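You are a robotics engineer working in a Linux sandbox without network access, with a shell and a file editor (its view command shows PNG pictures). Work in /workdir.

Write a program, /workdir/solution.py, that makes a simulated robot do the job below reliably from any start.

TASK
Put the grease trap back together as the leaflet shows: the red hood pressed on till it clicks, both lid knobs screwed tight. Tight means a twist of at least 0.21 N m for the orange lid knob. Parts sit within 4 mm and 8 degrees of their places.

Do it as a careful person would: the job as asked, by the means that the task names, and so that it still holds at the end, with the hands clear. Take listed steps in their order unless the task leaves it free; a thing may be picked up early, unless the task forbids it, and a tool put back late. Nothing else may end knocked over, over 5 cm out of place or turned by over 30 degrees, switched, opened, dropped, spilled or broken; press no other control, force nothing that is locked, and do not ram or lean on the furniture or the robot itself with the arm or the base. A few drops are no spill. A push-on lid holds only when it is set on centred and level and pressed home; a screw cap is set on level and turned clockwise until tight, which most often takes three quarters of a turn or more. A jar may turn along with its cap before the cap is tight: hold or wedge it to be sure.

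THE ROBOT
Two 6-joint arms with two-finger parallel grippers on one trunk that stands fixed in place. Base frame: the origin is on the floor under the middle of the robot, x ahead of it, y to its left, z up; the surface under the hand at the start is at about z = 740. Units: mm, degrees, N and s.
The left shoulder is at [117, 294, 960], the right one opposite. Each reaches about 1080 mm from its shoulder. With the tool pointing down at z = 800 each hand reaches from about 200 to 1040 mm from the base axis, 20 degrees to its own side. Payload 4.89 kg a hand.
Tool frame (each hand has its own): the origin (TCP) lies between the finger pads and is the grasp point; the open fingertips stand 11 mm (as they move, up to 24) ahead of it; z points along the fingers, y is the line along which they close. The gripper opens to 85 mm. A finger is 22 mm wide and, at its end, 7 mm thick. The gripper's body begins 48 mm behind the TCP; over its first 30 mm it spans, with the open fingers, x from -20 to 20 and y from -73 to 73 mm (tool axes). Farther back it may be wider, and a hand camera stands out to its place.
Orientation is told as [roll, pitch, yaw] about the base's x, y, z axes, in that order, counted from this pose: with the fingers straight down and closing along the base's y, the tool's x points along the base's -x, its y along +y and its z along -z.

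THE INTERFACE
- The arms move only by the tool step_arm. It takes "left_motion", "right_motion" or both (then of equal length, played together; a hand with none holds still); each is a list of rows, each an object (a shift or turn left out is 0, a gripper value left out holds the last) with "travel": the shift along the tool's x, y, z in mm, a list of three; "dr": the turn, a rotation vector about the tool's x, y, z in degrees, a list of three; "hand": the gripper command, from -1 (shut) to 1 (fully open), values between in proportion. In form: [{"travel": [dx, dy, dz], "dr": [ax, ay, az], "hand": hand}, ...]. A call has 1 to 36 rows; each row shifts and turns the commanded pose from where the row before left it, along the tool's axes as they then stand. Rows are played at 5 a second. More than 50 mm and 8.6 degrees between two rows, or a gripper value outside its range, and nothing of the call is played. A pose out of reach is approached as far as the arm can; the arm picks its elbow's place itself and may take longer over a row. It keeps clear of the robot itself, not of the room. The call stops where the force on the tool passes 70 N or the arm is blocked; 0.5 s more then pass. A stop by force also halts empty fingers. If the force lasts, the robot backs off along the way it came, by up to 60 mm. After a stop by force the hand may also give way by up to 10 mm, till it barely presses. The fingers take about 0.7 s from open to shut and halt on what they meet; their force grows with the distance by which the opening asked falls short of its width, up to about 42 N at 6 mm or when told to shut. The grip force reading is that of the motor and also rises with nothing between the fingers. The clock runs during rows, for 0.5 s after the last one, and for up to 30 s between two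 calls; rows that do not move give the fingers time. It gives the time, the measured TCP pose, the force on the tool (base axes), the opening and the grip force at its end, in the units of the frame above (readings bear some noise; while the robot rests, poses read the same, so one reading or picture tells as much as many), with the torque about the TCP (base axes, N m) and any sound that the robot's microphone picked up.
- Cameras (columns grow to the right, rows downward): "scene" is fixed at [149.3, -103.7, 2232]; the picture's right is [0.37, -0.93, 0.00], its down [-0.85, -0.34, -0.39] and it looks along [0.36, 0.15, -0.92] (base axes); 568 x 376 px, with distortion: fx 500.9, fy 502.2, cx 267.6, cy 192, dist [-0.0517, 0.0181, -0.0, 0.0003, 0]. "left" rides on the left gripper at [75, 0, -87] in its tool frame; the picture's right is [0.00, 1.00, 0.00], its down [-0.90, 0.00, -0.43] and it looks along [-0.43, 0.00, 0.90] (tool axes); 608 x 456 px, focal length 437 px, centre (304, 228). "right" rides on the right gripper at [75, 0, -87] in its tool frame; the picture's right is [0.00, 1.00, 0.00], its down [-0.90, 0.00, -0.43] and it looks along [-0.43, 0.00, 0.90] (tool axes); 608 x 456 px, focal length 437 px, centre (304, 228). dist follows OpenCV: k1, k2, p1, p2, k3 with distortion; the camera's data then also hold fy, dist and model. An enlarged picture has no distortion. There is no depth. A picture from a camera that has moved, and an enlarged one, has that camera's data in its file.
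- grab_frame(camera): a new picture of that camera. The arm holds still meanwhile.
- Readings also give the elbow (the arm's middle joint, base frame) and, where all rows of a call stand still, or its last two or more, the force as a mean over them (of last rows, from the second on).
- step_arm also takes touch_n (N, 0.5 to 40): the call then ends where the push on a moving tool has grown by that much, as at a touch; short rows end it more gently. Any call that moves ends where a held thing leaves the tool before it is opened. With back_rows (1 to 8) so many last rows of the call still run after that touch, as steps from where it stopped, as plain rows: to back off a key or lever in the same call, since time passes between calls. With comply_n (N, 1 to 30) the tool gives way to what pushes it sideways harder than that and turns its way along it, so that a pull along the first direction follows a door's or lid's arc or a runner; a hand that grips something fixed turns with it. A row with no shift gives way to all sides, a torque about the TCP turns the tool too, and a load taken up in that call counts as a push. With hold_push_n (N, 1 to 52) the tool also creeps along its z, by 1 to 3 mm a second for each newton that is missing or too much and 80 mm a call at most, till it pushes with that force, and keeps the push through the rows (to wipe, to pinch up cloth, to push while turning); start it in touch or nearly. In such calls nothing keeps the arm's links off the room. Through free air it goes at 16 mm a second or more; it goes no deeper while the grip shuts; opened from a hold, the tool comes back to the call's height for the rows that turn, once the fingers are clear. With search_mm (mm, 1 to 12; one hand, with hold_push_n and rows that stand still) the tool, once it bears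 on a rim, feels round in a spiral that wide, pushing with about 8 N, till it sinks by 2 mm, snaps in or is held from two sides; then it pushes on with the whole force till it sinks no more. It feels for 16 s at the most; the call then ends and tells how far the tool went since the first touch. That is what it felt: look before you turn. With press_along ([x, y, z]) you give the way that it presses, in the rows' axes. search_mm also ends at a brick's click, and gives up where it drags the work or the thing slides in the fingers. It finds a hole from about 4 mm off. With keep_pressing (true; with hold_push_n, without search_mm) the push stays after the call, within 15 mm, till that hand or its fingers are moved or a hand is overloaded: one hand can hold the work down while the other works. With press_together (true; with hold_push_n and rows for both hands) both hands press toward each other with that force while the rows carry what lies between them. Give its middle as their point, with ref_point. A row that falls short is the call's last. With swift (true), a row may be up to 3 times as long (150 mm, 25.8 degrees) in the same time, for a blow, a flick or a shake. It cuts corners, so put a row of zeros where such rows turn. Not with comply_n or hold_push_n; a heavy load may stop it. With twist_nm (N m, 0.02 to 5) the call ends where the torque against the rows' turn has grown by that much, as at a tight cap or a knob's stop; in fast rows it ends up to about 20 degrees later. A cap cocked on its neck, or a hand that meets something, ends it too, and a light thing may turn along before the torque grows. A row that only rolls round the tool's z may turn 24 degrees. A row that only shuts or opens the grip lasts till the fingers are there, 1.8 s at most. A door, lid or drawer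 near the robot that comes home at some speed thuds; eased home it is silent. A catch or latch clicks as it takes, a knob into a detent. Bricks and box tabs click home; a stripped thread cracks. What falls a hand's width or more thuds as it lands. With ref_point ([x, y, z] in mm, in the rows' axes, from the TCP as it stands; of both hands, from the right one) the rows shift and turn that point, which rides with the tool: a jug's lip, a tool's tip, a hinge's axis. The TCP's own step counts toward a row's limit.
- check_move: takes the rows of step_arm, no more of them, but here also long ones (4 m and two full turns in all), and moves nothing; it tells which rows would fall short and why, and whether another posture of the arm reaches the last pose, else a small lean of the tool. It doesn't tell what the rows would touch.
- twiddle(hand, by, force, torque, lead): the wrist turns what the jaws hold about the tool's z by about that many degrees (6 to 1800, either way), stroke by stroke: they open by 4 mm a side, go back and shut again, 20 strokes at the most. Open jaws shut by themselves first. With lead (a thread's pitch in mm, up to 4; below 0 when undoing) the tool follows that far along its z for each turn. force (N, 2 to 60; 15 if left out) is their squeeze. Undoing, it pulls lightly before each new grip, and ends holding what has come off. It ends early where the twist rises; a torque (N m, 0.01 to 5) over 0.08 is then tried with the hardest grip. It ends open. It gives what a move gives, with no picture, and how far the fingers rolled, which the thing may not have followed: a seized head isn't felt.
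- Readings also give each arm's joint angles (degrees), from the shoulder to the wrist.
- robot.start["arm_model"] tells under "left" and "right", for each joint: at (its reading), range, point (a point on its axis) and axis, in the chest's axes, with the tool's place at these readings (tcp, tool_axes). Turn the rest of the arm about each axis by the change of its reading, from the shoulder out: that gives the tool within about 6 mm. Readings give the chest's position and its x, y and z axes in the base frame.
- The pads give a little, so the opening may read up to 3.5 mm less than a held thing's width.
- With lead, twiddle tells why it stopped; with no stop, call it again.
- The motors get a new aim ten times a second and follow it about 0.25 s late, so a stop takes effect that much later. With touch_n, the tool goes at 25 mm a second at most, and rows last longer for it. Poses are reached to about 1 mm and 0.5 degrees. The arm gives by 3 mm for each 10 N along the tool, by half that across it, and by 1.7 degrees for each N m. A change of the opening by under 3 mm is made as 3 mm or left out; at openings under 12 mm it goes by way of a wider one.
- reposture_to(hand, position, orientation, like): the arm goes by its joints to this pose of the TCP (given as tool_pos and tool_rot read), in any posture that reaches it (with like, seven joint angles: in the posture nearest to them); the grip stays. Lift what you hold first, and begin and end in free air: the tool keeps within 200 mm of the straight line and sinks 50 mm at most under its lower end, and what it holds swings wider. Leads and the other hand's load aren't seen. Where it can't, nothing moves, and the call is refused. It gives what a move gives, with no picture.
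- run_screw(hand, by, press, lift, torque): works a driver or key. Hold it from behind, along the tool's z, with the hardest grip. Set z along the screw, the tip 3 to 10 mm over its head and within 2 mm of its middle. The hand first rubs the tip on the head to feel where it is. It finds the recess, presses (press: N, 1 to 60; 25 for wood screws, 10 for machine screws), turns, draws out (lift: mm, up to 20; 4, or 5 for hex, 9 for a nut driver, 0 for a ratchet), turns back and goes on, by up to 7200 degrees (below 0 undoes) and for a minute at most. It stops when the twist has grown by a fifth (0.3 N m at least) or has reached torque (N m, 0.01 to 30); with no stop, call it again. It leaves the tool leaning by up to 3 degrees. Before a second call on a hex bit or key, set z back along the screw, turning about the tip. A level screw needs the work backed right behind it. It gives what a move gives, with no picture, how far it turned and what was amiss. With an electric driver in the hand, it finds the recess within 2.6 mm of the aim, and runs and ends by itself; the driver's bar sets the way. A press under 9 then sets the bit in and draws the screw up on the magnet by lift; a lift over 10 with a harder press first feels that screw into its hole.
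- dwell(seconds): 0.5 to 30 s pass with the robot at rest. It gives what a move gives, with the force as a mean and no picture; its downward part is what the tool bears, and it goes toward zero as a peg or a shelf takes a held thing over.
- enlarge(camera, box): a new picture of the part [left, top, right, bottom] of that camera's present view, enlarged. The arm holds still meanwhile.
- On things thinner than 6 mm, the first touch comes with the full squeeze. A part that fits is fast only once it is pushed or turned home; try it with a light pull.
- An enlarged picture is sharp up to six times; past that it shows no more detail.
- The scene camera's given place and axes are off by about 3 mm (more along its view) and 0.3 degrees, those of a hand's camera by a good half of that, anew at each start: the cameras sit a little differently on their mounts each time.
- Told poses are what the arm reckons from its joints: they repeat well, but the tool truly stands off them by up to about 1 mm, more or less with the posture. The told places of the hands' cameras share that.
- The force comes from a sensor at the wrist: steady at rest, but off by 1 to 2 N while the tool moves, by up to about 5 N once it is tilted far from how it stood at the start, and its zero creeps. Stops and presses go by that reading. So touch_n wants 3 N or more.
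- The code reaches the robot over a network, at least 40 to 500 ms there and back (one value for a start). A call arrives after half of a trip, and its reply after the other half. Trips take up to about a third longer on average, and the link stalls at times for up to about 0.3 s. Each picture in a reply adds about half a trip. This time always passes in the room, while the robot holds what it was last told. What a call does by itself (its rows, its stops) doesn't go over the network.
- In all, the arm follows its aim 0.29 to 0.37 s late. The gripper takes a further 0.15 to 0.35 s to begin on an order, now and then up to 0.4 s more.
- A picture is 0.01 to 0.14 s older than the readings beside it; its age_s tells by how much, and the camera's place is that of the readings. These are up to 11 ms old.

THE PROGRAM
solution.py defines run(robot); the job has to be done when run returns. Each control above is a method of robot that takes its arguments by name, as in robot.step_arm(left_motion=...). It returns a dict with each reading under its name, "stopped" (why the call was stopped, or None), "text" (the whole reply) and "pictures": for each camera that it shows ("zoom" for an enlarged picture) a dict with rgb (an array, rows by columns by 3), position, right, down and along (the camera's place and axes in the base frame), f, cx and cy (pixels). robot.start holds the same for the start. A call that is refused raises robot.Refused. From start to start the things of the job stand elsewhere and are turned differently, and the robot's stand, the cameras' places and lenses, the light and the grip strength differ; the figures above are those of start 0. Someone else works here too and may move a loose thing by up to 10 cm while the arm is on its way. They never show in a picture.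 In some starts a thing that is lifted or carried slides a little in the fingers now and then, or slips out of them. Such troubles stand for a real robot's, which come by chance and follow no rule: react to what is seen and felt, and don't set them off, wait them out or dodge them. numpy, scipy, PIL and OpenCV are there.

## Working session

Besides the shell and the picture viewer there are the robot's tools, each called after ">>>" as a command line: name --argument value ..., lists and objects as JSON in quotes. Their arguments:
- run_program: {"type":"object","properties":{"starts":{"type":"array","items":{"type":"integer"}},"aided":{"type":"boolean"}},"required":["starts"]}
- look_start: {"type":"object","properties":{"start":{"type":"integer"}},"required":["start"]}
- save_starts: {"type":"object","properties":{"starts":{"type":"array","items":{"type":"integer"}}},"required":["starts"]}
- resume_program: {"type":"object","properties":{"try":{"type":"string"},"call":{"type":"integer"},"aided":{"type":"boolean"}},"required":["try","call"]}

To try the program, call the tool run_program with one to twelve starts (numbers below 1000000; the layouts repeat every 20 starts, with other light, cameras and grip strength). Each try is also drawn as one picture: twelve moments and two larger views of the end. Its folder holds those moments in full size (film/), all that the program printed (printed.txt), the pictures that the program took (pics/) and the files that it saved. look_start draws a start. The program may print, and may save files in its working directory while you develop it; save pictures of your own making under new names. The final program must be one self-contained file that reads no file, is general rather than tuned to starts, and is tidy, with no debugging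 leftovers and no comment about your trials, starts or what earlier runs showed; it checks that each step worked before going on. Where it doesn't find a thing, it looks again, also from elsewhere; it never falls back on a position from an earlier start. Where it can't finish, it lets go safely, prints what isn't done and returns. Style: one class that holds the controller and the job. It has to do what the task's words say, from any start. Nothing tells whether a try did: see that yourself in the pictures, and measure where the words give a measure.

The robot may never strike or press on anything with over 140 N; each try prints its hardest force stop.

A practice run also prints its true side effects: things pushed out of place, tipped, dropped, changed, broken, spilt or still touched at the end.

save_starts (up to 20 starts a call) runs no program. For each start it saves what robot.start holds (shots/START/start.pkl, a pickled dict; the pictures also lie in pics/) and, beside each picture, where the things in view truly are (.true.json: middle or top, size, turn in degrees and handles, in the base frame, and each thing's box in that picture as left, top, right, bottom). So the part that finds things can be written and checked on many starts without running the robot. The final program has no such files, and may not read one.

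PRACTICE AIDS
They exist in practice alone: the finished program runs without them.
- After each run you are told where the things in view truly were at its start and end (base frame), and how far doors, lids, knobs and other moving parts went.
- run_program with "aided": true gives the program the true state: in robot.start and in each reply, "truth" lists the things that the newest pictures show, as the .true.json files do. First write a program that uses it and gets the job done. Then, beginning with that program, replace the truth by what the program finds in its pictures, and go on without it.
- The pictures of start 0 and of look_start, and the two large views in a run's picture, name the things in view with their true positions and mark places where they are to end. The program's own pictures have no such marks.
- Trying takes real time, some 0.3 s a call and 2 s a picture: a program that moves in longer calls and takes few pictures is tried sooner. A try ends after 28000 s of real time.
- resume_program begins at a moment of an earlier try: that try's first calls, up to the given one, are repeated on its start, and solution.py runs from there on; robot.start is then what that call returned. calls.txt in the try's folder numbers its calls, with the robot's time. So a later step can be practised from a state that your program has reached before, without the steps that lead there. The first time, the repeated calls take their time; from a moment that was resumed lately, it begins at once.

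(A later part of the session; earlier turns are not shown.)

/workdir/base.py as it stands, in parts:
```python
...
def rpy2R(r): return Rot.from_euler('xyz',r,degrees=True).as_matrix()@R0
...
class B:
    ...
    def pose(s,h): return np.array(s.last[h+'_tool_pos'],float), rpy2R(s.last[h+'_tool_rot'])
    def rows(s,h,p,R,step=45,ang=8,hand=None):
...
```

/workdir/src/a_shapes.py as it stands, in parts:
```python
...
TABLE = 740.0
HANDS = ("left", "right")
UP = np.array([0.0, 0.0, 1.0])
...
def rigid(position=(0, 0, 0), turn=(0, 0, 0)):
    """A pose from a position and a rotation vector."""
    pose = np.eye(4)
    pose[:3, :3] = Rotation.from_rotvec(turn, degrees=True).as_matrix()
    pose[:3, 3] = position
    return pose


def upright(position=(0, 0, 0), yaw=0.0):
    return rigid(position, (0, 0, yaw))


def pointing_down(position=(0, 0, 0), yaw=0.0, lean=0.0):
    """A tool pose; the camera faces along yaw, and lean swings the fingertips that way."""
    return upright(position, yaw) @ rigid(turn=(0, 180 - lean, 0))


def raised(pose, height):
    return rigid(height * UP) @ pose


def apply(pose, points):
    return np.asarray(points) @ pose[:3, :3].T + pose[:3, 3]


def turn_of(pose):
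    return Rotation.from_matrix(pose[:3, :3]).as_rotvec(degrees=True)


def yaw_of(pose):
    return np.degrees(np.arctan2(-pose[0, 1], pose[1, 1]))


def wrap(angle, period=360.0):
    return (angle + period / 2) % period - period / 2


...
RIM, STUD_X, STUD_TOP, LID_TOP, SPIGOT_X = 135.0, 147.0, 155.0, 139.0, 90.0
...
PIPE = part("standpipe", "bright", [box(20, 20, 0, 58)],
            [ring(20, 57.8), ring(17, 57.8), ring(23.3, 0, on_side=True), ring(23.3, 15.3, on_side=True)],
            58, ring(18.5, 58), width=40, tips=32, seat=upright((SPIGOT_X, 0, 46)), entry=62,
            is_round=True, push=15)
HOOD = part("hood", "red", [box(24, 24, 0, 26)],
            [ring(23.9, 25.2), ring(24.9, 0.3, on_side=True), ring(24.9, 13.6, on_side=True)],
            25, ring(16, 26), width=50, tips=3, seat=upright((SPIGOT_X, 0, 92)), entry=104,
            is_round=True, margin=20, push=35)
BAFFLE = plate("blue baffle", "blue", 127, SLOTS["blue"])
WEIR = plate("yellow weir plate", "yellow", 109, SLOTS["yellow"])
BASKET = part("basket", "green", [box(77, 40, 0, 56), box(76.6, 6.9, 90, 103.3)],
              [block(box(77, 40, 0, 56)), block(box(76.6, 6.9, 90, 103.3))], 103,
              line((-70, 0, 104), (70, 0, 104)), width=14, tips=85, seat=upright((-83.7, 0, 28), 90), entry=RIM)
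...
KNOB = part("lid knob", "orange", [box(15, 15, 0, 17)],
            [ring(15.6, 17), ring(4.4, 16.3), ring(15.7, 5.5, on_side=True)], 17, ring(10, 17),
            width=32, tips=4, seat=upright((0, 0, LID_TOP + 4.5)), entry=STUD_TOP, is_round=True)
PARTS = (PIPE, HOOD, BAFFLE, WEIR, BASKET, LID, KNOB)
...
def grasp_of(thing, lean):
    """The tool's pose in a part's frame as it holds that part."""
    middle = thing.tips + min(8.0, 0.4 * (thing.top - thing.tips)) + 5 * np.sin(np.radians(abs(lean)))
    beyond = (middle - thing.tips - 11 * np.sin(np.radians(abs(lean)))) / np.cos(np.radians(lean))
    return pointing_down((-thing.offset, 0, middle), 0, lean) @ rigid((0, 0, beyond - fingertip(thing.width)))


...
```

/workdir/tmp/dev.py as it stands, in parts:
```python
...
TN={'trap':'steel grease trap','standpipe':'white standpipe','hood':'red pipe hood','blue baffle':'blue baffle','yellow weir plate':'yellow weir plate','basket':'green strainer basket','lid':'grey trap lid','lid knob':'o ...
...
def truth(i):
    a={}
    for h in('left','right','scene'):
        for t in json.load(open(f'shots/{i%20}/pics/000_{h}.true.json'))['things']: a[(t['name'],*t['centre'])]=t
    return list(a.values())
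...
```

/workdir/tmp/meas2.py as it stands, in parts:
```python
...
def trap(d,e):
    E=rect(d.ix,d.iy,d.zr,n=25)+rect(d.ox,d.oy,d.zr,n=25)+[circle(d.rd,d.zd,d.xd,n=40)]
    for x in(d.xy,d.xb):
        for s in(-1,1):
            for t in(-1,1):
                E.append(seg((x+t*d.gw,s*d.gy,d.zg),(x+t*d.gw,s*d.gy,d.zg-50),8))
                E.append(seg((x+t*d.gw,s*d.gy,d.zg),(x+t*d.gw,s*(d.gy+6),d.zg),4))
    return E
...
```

View /workdir/tmp/m1.png

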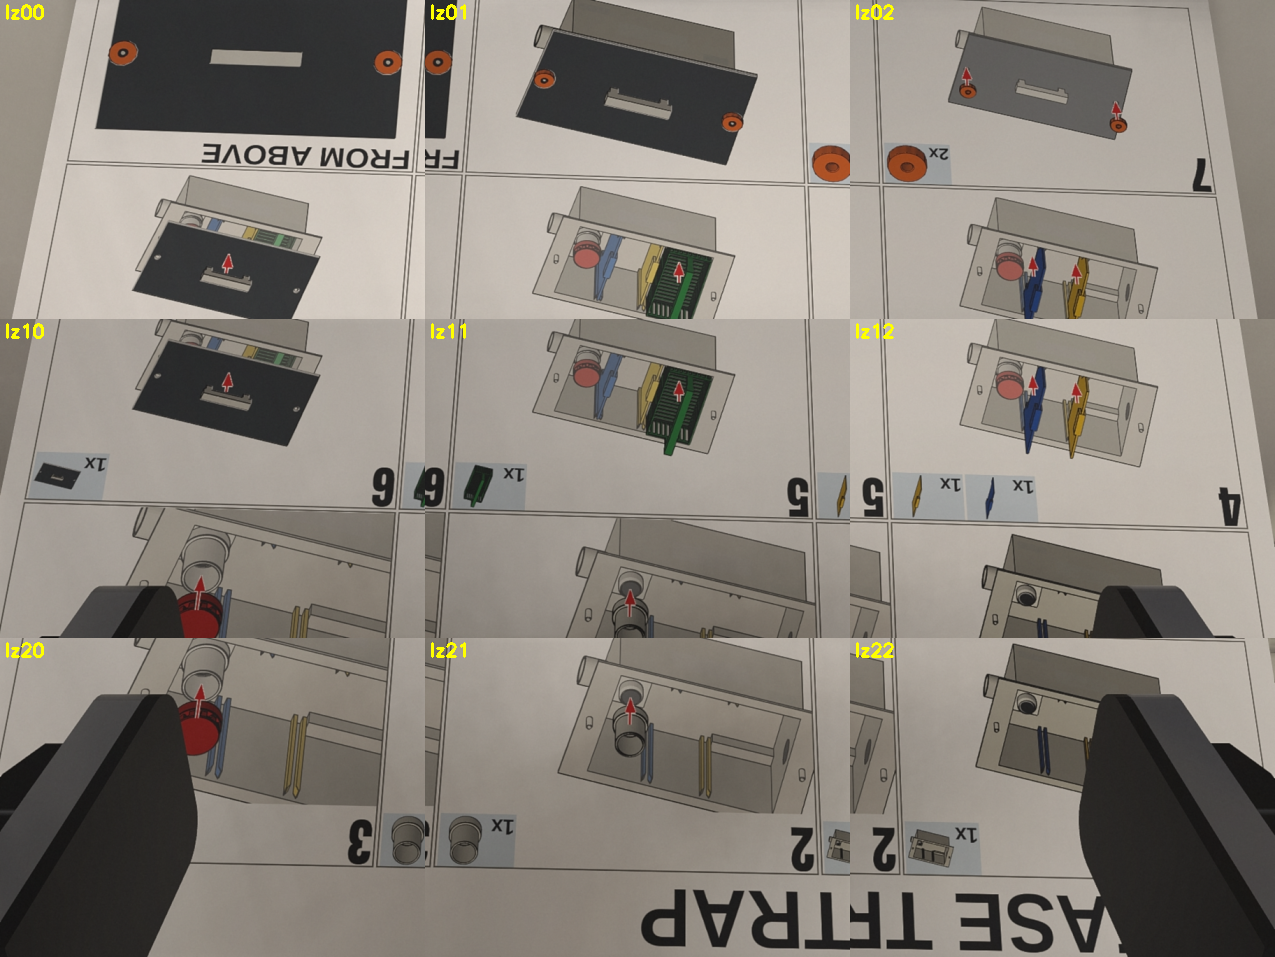

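View /workdir/tmp/m.png

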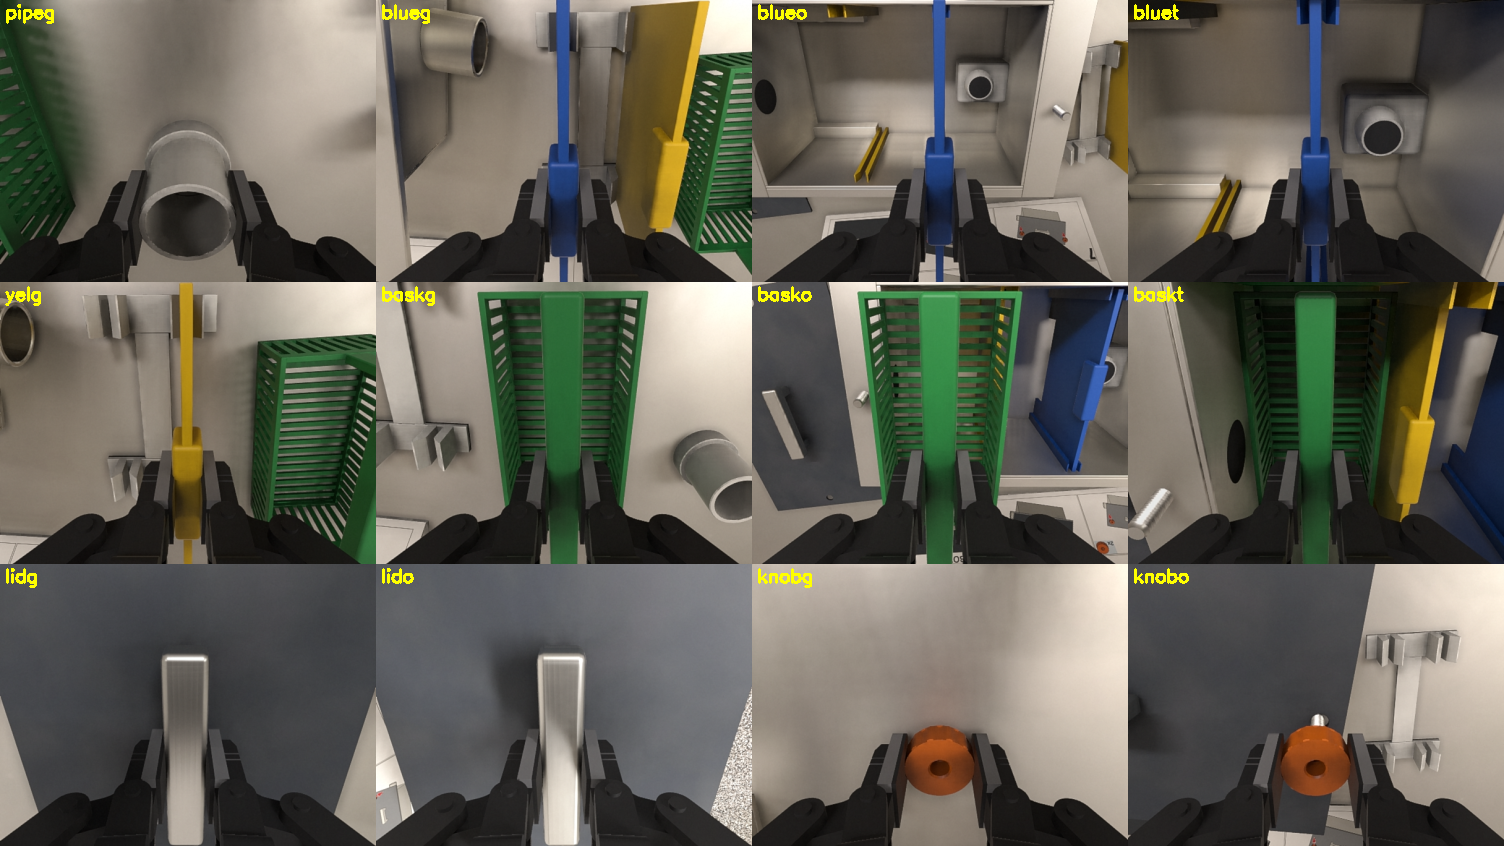

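```bash
cd /workdir; cat base.py > solution.py; cat >> solution.py <<'E'
def run(robot):
    b=B(robot); h='left'
    p,R=b.pose(h); C=[p.copy(),R.copy()]
    def go(p,yaw,step=45,tag='',**k):
        p=np.array(p,float); R=rpy2R([0,0,yaw]); rv=Rot.from_matrix(C[1].T@R).as_rotvec(degrees=True)
        n=int(max(1,np.ceil(np.linalg.norm(p-C[0])/step),np.ceil(np.linalg.norm(rv)/8))); rows=[]; Rc=C[1]
        for i in range(n):
            rows.append({'travel':[float(x) for x in Rc.T@(p-C[0])/n],'dr':[float(x) for x in rv/n]}); Rc=Rc@Rot.from_rotvec(rv/n,degrees=True).as_matrix()
        b.last=robot.step_arm(left_motion=rows,**k); C[:]=p,R
        q,Q=b.pose(h); e1=(q-p).round(1); r1=Rot.from_matrix(Q@R.T).as_rotvec(degrees=True).round(1)
        b.last=robot.dwell(seconds=.5); q,Q=b.pose(h)
        print(tag,p,yaw,'err',e1,r1,'later',(q-p).round(1),Rot.from_matrix(Q@R.T).as_rotvec(degrees=True).round(1),b.last['stopped'])
    b.go('right',[500,-500,1120],[0,0,0])
    for x,y,yaw in((650,100,0),(800,100,-60),(500,300,60)):
        go([x,y,1100],yaw,tag='far'); go([x,y,1050],yaw,25); go([x,y,1040],yaw,5); go([x,y,1030],yaw,2,touch_n=6)
        go([x+.5,y,1030],yaw); go([x+.5,y+.5,1030],yaw); go([x+1,y+1,1030],yaw+.3); go([x+1,y+1,1020],yaw+.3,2,touch_n=6); go([x+1,y+1,960],yaw+.3,5,touch_n=6); go([x+1,y+1,1020],yaw+.3,20)
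E
```

```text
(no output)
```

>>> run_program --starts '[0]'

```text
start 0: the program ran to its end; ended at 91 s after 61 calls; force stops 0; side effects: none; picture: runs/011_start0/film.png
truly, at the start (base frame, mm): steel grease trap middle [641.0, 68.0, 817.0], turned 83.0 degrees; yellow weir plate middle [709.0, 337.0, 800.0], turned -87.0 degrees; blue baffle middle [712.0, 287.0, 809.0], turned -87.0 degrees; green strainer basket middle [733.0, 433.0, 792.0], turned 96.0 degrees; white standpipe middle [768.0, 555.0, 769.0], turned 116.0 degrees; grey trap lid middle [684.0, -225.0, 759.0], turned 1.0 degrees; red pipe hood middle [580.0, 427.0, 753.0], turned 165.0 degrees; orange lid knob middle [544.0, 308.0, 748.0], turned -120.0 degrees; orange lid knob middle [755.0, -416.0, 748.0], turned -174.0 degrees; blue stacking post middle [670.0, 680.0, 775.0], turned -90.0 degrees; red clip middle [600.0, 675.0, 752.0], turned -90.0 degrees; blue stacking post middle [740.0, 680.0, 775.0], turned -90.0 degrees; yellow divider middle [665.0, 746.0, 776.0], turned 0.0 degrees; baffle stand middle [710.0, 312.0, 756.0], turned -87.0 degrees; yellow divider middle [665.0, 782.0, 776.0], turned 0.0 degrees; yellow divider middle [665.0, 818.0, 776.0], turned 0.0 degrees
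truly, at the end (base frame, mm): steel grease trap middle [641.0, 68.0, 817.0], turned 83.0 degrees; yellow weir plate middle [709.0, 337.0, 800.0], turned -87.0 degrees; blue baffle middle [712.0, 287.0, 809.0], turned -87.0 degrees; green strainer basket middle [733.0, 433.0, 792.0], turned 96.0 degrees; white standpipe middle [768.0, 555.0, 769.0], turned 116.0 degrees; grey trap lid middle [684.0, -225.0, 759.0], turned 1.0 degrees; red pipe hood middle [580.0, 427.0, 753.0], turned 165.0 degrees; orange lid knob middle [544.0, 308.0, 748.0], turned -120.0 degrees; orange lid knob middle [755.0, -416.0, 748.0], turned -174.0 degrees; baffle stand middle [710.0, 312.0, 756.0], turned -87.0 degrees
-0.8  0. ] [ 0.   0.  -0.3] later [-0.4 -0.8  0. ] [ 0.   0.  -0.3] None
 [ 651.  101. 1020.] 0.3 err [ 0.2 -0.3 -0.6] [ 0.   0.  -0.3] later [ 0.3 -0.3 -0.5] [ 0.   0.  -0.3] None
 [651. 101. 960.] 0.3 err [ 0.4 -0.4 -0.2] [ 0.   0.  -0.3] later [ 0.4 -0.4  0. ] [ 0.   0.  -0.3] None
 [ 651.  101. 1020.] 0.3 err [ 0.  -0.2  0. ] [ 0.   0.  -0.3] later [ 0.1 -0.2 -0.4] [ 0.   0.  -0.3] None
far [ 800.  100. 1100.] -60 err [-0.3  0.3 -0.2] [0. 0. 0.] later [-0.1  0.3 -0.5] [0. 0. 0.] None
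 [ 800.  100. 1050.] -60 err [ 0.   0.2 -0.3] [-0.1  0.1 -0. ] later [ 0.2  0.3 -0.1] [0. 0. 0.] None
 [ 800.  100. 1040.] -60 err [ 0.2  0.3 -0.3] [0. 0. 0.] later [ 0.2  0.3 -0.2] [0. 0. 0.] None
 [ 800.  100. 1030.] -60 err [-0.1  0.2 -0.2] [0. 0. 0.] later [-0.1  0.1  0. ] [0. 0. 0.] None
 [ 800.5  100.  1030. ] -60 err [-0.6  0.1  0. ] [0. 0. 0.] later [-0.6  0.1  0. ] [0. 0. 0.] None
 [ 800.5  100.5 1030. ] -60 err [-0.6 -0.4  0. ] [0. 0. 0.] later [-0.6 -0.4  0. ] [0. 0. 0.] None
 [ 801.  101. 1030.] -59.7 err [ 0.  -0.4  0. ] [ 0.   0.  -0.3] later [-0.1 -0.5 -0.1] [ 0.   0.  -0.3] None
 [ 801.  101. 1020.] -59.7 err [-0.1 -0.3  0. ] [ 0.   0.  -0.3] later [-0.1 -0.2  0.1] [ 0.   0.  -0.3] None
 [801. 101. 960.] -59.7 err [-0.1 -0.3 -0.3] [ 0.   0.  -0.3] later [-0.1 -0.3  0. ] [ 0.   0.  -0.3] None
 [ 801.  101. 1020.] -59.7 err [ 0.2 -0.4 -0.1] [ 0.   0.  -0.3] later [ 0.1 -0.4 -0.4] [ 0.   0.  -0.3] None
far [ 500.  300. 1100.] 60 err [-0.5  0.4 -0.4] [ 0.  -0.1  0.1] later [-0.3  0.2 -0.5] [ 0.1 -0.1  0. ] None
 [ 500.  300. 1050.] 60 err [ 0.1 -0.2 -1.2] [0.1 0.  0. ] later [ 0.  -0.2 -1. ] [ 0.1 -0.1  0. ] None
 [ 500.  300. 1040.] 60 err [ 0.2  0.  -0.9] [0.1 0.  0. ] later [ 0.2  0.  -0.8] [ 0.1 -0.1  0. ] None
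 [ 500.  300. 1030.] 60 err [-0.1  0.1 -0.8] [ 0.1 -0.1  0. ] later [-0.1  0.1 -0.9] [ 0.1 -0.1  0. ] None
 [ 500.5  300.  1030. ] 60 err [-0.6  0.1 -0.9] [ 0.1 -0.1  0. ] later [-0.6  0.1 -0.9] [ 0.1 -0.1  0. ] None
 [ 500.5  300.5 1030. ] 60 err [ 0.1  0.4 -1. ] [ 0.1 -0.1  0. ] later [ 0.   0.3 -1. ] [ 0.1 -0.1  0. ] None
 [ 501.  301. 1030.] 60.3 err [ 0.4  0.3 -1. ] [ 0.1 -0.  -0.3] later [ 0.4  0.3 -1. ] [ 0.1 -0.  -0.3] None
 [ 501.  301. 1020.] 60.3 err [ 0.4  0.3 -0.5] [ 0.1  0.  -0.3] later [ 0.4  0.3 -0.4] [ 0.1 -0.  -0.3] None
 [501. 301. 960.] 60.3 err [ 0.2 -0.2 -0.7] [ 0.1 -0.  -0.3] later [ 0.  -0.2 -0.7] [ 0.1 -0.  -0.3] None
 [ 501.  301. 1020.] 60.3 err [-0.5  0.  -1.1] [ 0.1 -0.  -0.3] later [-0.4 -0.2 -0.4] [ 0.1 -0.  -0.3] None
```

```bash
cd /workdir
cat > src/c_job.py <<'E'


# ---------------------------------------------------------------- the arms

SIDE = {"left": 1, "right": -1}
CAMERA = rigid((75, 0, -87), (0, -25.5, 0)) @ upright(yaw=90)
MAX_STRETCH, MAX_ROLL = 808.0, 160.0
CLEAR_HEIGHT = TABLE + 190
OPEN, SHUT = 85.0, 0.0


def shoulder(hand):
    return np.array([60.0, 420.0 * SIDE[hand], 960.0])


def posture(hand, pose):
    """How far the arm is stretched at a tool pose, and how far its last joint is rolled."""
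    wrist = pose[:3, 3] - 242 * pose[:3, 2] - shoulder(hand)
    heading = np.arctan2(wrist[1], wrist[0]) + SIDE[hand] * np.arcsin(134 / max(134, norm(wrist[:2])))
    ahead = np.array([np.cos(heading), np.sin(heading), 0])
    link = np.cross(pose[:3, 2], np.cross(UP, ahead))
    end = wrist - 100 * link / norm(link)
    return np.hypot(end @ ahead, end[2]), wrap(yaw_of(pose) - np.degrees(heading))


def within_reach(hand, pose):
    """The pose, drawn toward the shoulder as far as need be."""
    inward = (shoulder(hand) - pose[:3, 3]) * (1, 1, 0)
    while (excess := posture(hand, pose)[0] - MAX_STRETCH) > 0:
        pose = rigid(inward / norm(inward) * (excess + 0.1)) @ pose
    return pose


def lookout(hand, bearing, distance, lean=0.0, height=380.0):
    """A pose high over the table; the bearing counts toward the hand's own side."""
    yaw = bearing * SIDE[hand]
    position = apply(upright(shoulder(hand), yaw), (distance, 0, 0))
    return pointing_down((*position[:2], TABLE + height), yaw, lean)


def viewpoint(hand, point, height, back=0.0, roll=0.0):
    """A pose that high over a point and that far back toward the shoulder."""
    way = point - shoulder(hand)
    yaw = np.degrees(np.arctan2(way[1], way[0]))
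    position = apply(upright(point, yaw), (-back, 0, height))
    return within_reach(hand, pointing_down(position, yaw + roll))


def between(start, goal, step, degrees=8.0):
    """Evenly spaced poses after start, up to goal."""
    shift, turn = goal[:3, 3] - start[:3, 3], turn_of(inv(start) @ goal)
    count = int(np.ceil(max(norm(shift) / step, norm(turn) / degrees) - 1e-6))
    return [rigid(shift * k / count) @ start @ rigid(turn=turn * k / count) for k in range(1, count + 1)]


def sweep(hand, start, goal, step):
    """Like between, but turning the way round that the last joint allows."""
    rolled = posture(hand, goal)[1] - posture(hand, start)[1]
    turn = rolled + wrap(yaw_of(goal) - yaw_of(start) - rolled)
    middle = between(start, goal @ np.eye(4), 1e9, 1e9) and pointing_down(
        (start[:3, 3] + goal[:3, 3]) / 2, yaw_of(start) + turn / 2, (lean_of(start) + lean_of(goal)) / 2)
    return between(start, middle, step) + between(middle, goal, step) if len(middle) else []


def effort(hand, pose, needed_rise, wanted_rise):
    """How awkward a pose is for an arm that has to rise from it; infinite if it can't."""
    stretch, roll = posture(hand, pose)
    if abs(roll) > MAX_ROLL or max(stretch, posture(hand, raised(pose, needed_rise))[0]) > MAX_STRETCH:
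        return np.inf
    lifted = posture(hand, raised(pose, wanted_rise))[0]
    return (roll / 90) ** 2 + max(0, lifted - 740) / 40 + max(0, lifted - MAX_STRETCH) / 4
E
cat > tmp/t_plan.py <<'E'
exec(open('tmp/dev.py').read()); exec(open('src/c_job.py').read())
for i in range(20):
    tr=truth(i); get=lambda n:[t for t in tr if t['name']==TN[n]]
    t=get('trap')[0]; trap=upright((*t['centre'][:2],TABLE),t['yaw']); out=[]
    jobs=[(p,get(p.name)[0],p.seat) for p in PARTS[:-1]]+[(KNOB,k,upright((s*STUD_X,0,0))@KNOB.seat) for k in get('lid knob') for s in(-1,1)]
    for p,t,seat in jobs:
        pose=upright((*t['centre'][:2],TABLE+p.foot),t['yaw']+(90 if p in(BAFFLE,WEIR,BASKET) else 0)); opts=[]
        for h in HANDS:
            for lean in(0,6,12,18,24,30):
                g=grasp_of(p,lean); turns=range(0,360,15) if p.is_round else(0,180)
                a=min(effort(h,pose@upright(yaw=u)@g,40,185-p.foot) for u in turns)
                if p in(PIPE,HOOD): turns=[u+v for u in(0,180) for v in(-30,-15,0,15,30)]
                b=min(effort(h,trap@seat@upright(yaw=u)@g,max(p.entry,RIM)+6-seat[2,3],185-seat[2,3]) for u in turns)
                opts.append((a+b+lean/5,h[0],lean,a,b))
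        c=min(opts); out.append('%s:%s%d(%.0f,%.0f)'%(p.name[:3],*c[1:]))
    print(i,*out)
E
python3 tmp/t_plan.py
```

```text
0 sta:l0(0,0) hoo:l0(0,0) blu:l0(0,0) yel:l0(0,0) bas:l0(0,0) lid:r0(0,0) lid:l0(0,0) lid:l0(0,0) lid:r0(0,0) lid:r0(0,1)
1 sta:l0(0,0) hoo:l0(0,0) blu:l0(0,1) yel:l0(0,1) bas:l6(0,2) lid:r0(0,1) lid:l12(0,1) lid:l0(0,0) lid:r24(0,1) lid:r0(0,0)
2 sta:l12(0,1) hoo:l6(0,2) blu:l18(0,3) yel:l0(1,1) bas:l0(0,1) lid:l6(2,0) lid:l0(0,0) lid:l18(0,2) lid:r0(0,0) lid:r30(0,2)
3 sta:l0(0,0) hoo:l0(0,0) blu:l0(0,0) yel:l0(0,0) bas:l0(1,0) lid:r0(0,0) lid:l0(0,0) lid:l0(0,0) lid:r0(0,0) lid:r0(0,0)
4 sta:l0(0,0) hoo:l0(0,0) blu:l0(0,0) yel:l0(0,0) bas:l0(0,0) lid:r0(0,0) lid:l0(0,0) lid:l0(0,0) lid:r0(0,0) lid:r0(0,0)
5 sta:l0(0,1) hoo:l0(0,1) blu:l0(0,2) yel:l0(0,1) bas:l0(1,1) lid:r0(0,2) lid:l0(0,0) lid:l6(0,2) lid:r0(0,0) lid:r18(0,1)
6 sta:r12(0,0) hoo:l6(0,1) blu:l6(0,6) yel:l0(0,1) bas:l12(1,1) lid:r0(0,0) lid:l0(0,0) lid:l18(0,1) lid:r0(0,0) lid:r6(0,1)
7 sta:l0(0,0) hoo:l0(0,0) blu:l0(0,0) yel:l0(0,0) bas:l0(0,0) lid:l0(1,1) lid:l0(0,0) lid:l0(0,0) lid:l6(2,0) lid:r0(0,0)
8 sta:l0(0,0) hoo:l0(0,0) blu:l0(0,1) yel:l0(0,1) bas:l0(0,1) lid:r0(0,0) lid:l0(0,0) lid:l0(0,0) lid:r0(0,0) lid:r0(0,2)
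9 sta:l0(0,0) hoo:l0(0,0) blu:l0(0,0) yel:l0(0,0) bas:l0(1,0) lid:r0(0,1) lid:l0(0,0) lid:l0(0,1) lid:l0(2,0) lid:r0(0,0)
10 sta:r0(0,0) hoo:l0(0,1) blu:l0(0,1) yel:l0(0,0) bas:l30(7,0) lid:r0(0,1) lid:l0(0,0) lid:l0(0,1) lid:r12(0,1) lid:r0(0,0)
11 sta:l0(0,0) hoo:l0(0,0) blu:l0(0,0) yel:l0(0,0) bas:l0(0,0) lid:r0(0,0) lid:l0(0,0) lid:l0(0,0) lid:r0(0,0) lid:r0(0,0)
12 sta:l0(0,0) hoo:l0(0,0) blu:l0(0,1) yel:l0(0,1) bas:l0(0,1) lid:r0(0,0) lid:l0(0,0) lid:l0(0,0) lid:r0(0,0) lid:r0(0,0)
13 sta:l0(0,0) hoo:l0(0,0) blu:l0(0,0) yel:l0(0,0) bas:l0(1,0) lid:l0(0,1) lid:l0(0,0) lid:l0(0,0) lid:l0(0,0) lid:l0(0,0)
14 sta:l0(0,0) hoo:l0(0,0) blu:l0(0,0) yel:l0(0,0) bas:l0(0,0) lid:r0(0,0) lid:l0(0,0) lid:l0(0,0) lid:r0(0,1) lid:r0(0,0)
15 sta:l0(0,0) hoo:l0(0,0) blu:l0(0,0) yel:l0(0,0) bas:l0(1,0) lid:l6(2,1) lid:l0(0,0) lid:l0(0,0) lid:r0(0,0) lid:l18(1,0)
16 sta:l0(0,1) hoo:r0(0,0) blu:l0(0,1) yel:l0(0,0) bas:l0(2,0) lid:r0(0,2) lid:l0(0,0) lid:r0(0,0) lid:r18(0,2) lid:r0(0,0)
17 sta:l0(0,0) hoo:l0(0,0) blu:l0(0,1) yel:l0(0,1) bas:l0(0,1) lid:r0(0,0) lid:l0(0,0) lid:l0(0,1) lid:r0(0,0) lid:r0(0,2)
18 sta:l0(0,1) hoo:l0(0,1) blu:l0(0,2) yel:l0(0,0) bas:l0(0,0) lid:r0(0,0) lid:l0(0,0) lid:l6(0,1) lid:r0(0,0) lid:r12(0,1)
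19 sta:l0(0,0) hoo:l0(0,0) blu:l0(0,0) yel:l0(0,0) bas:l0(0,0) lid:r0(0,1) lid:l0(0,0) lid:l0(0,0) lid:r12(0,2) lid:r0(0,0)
```

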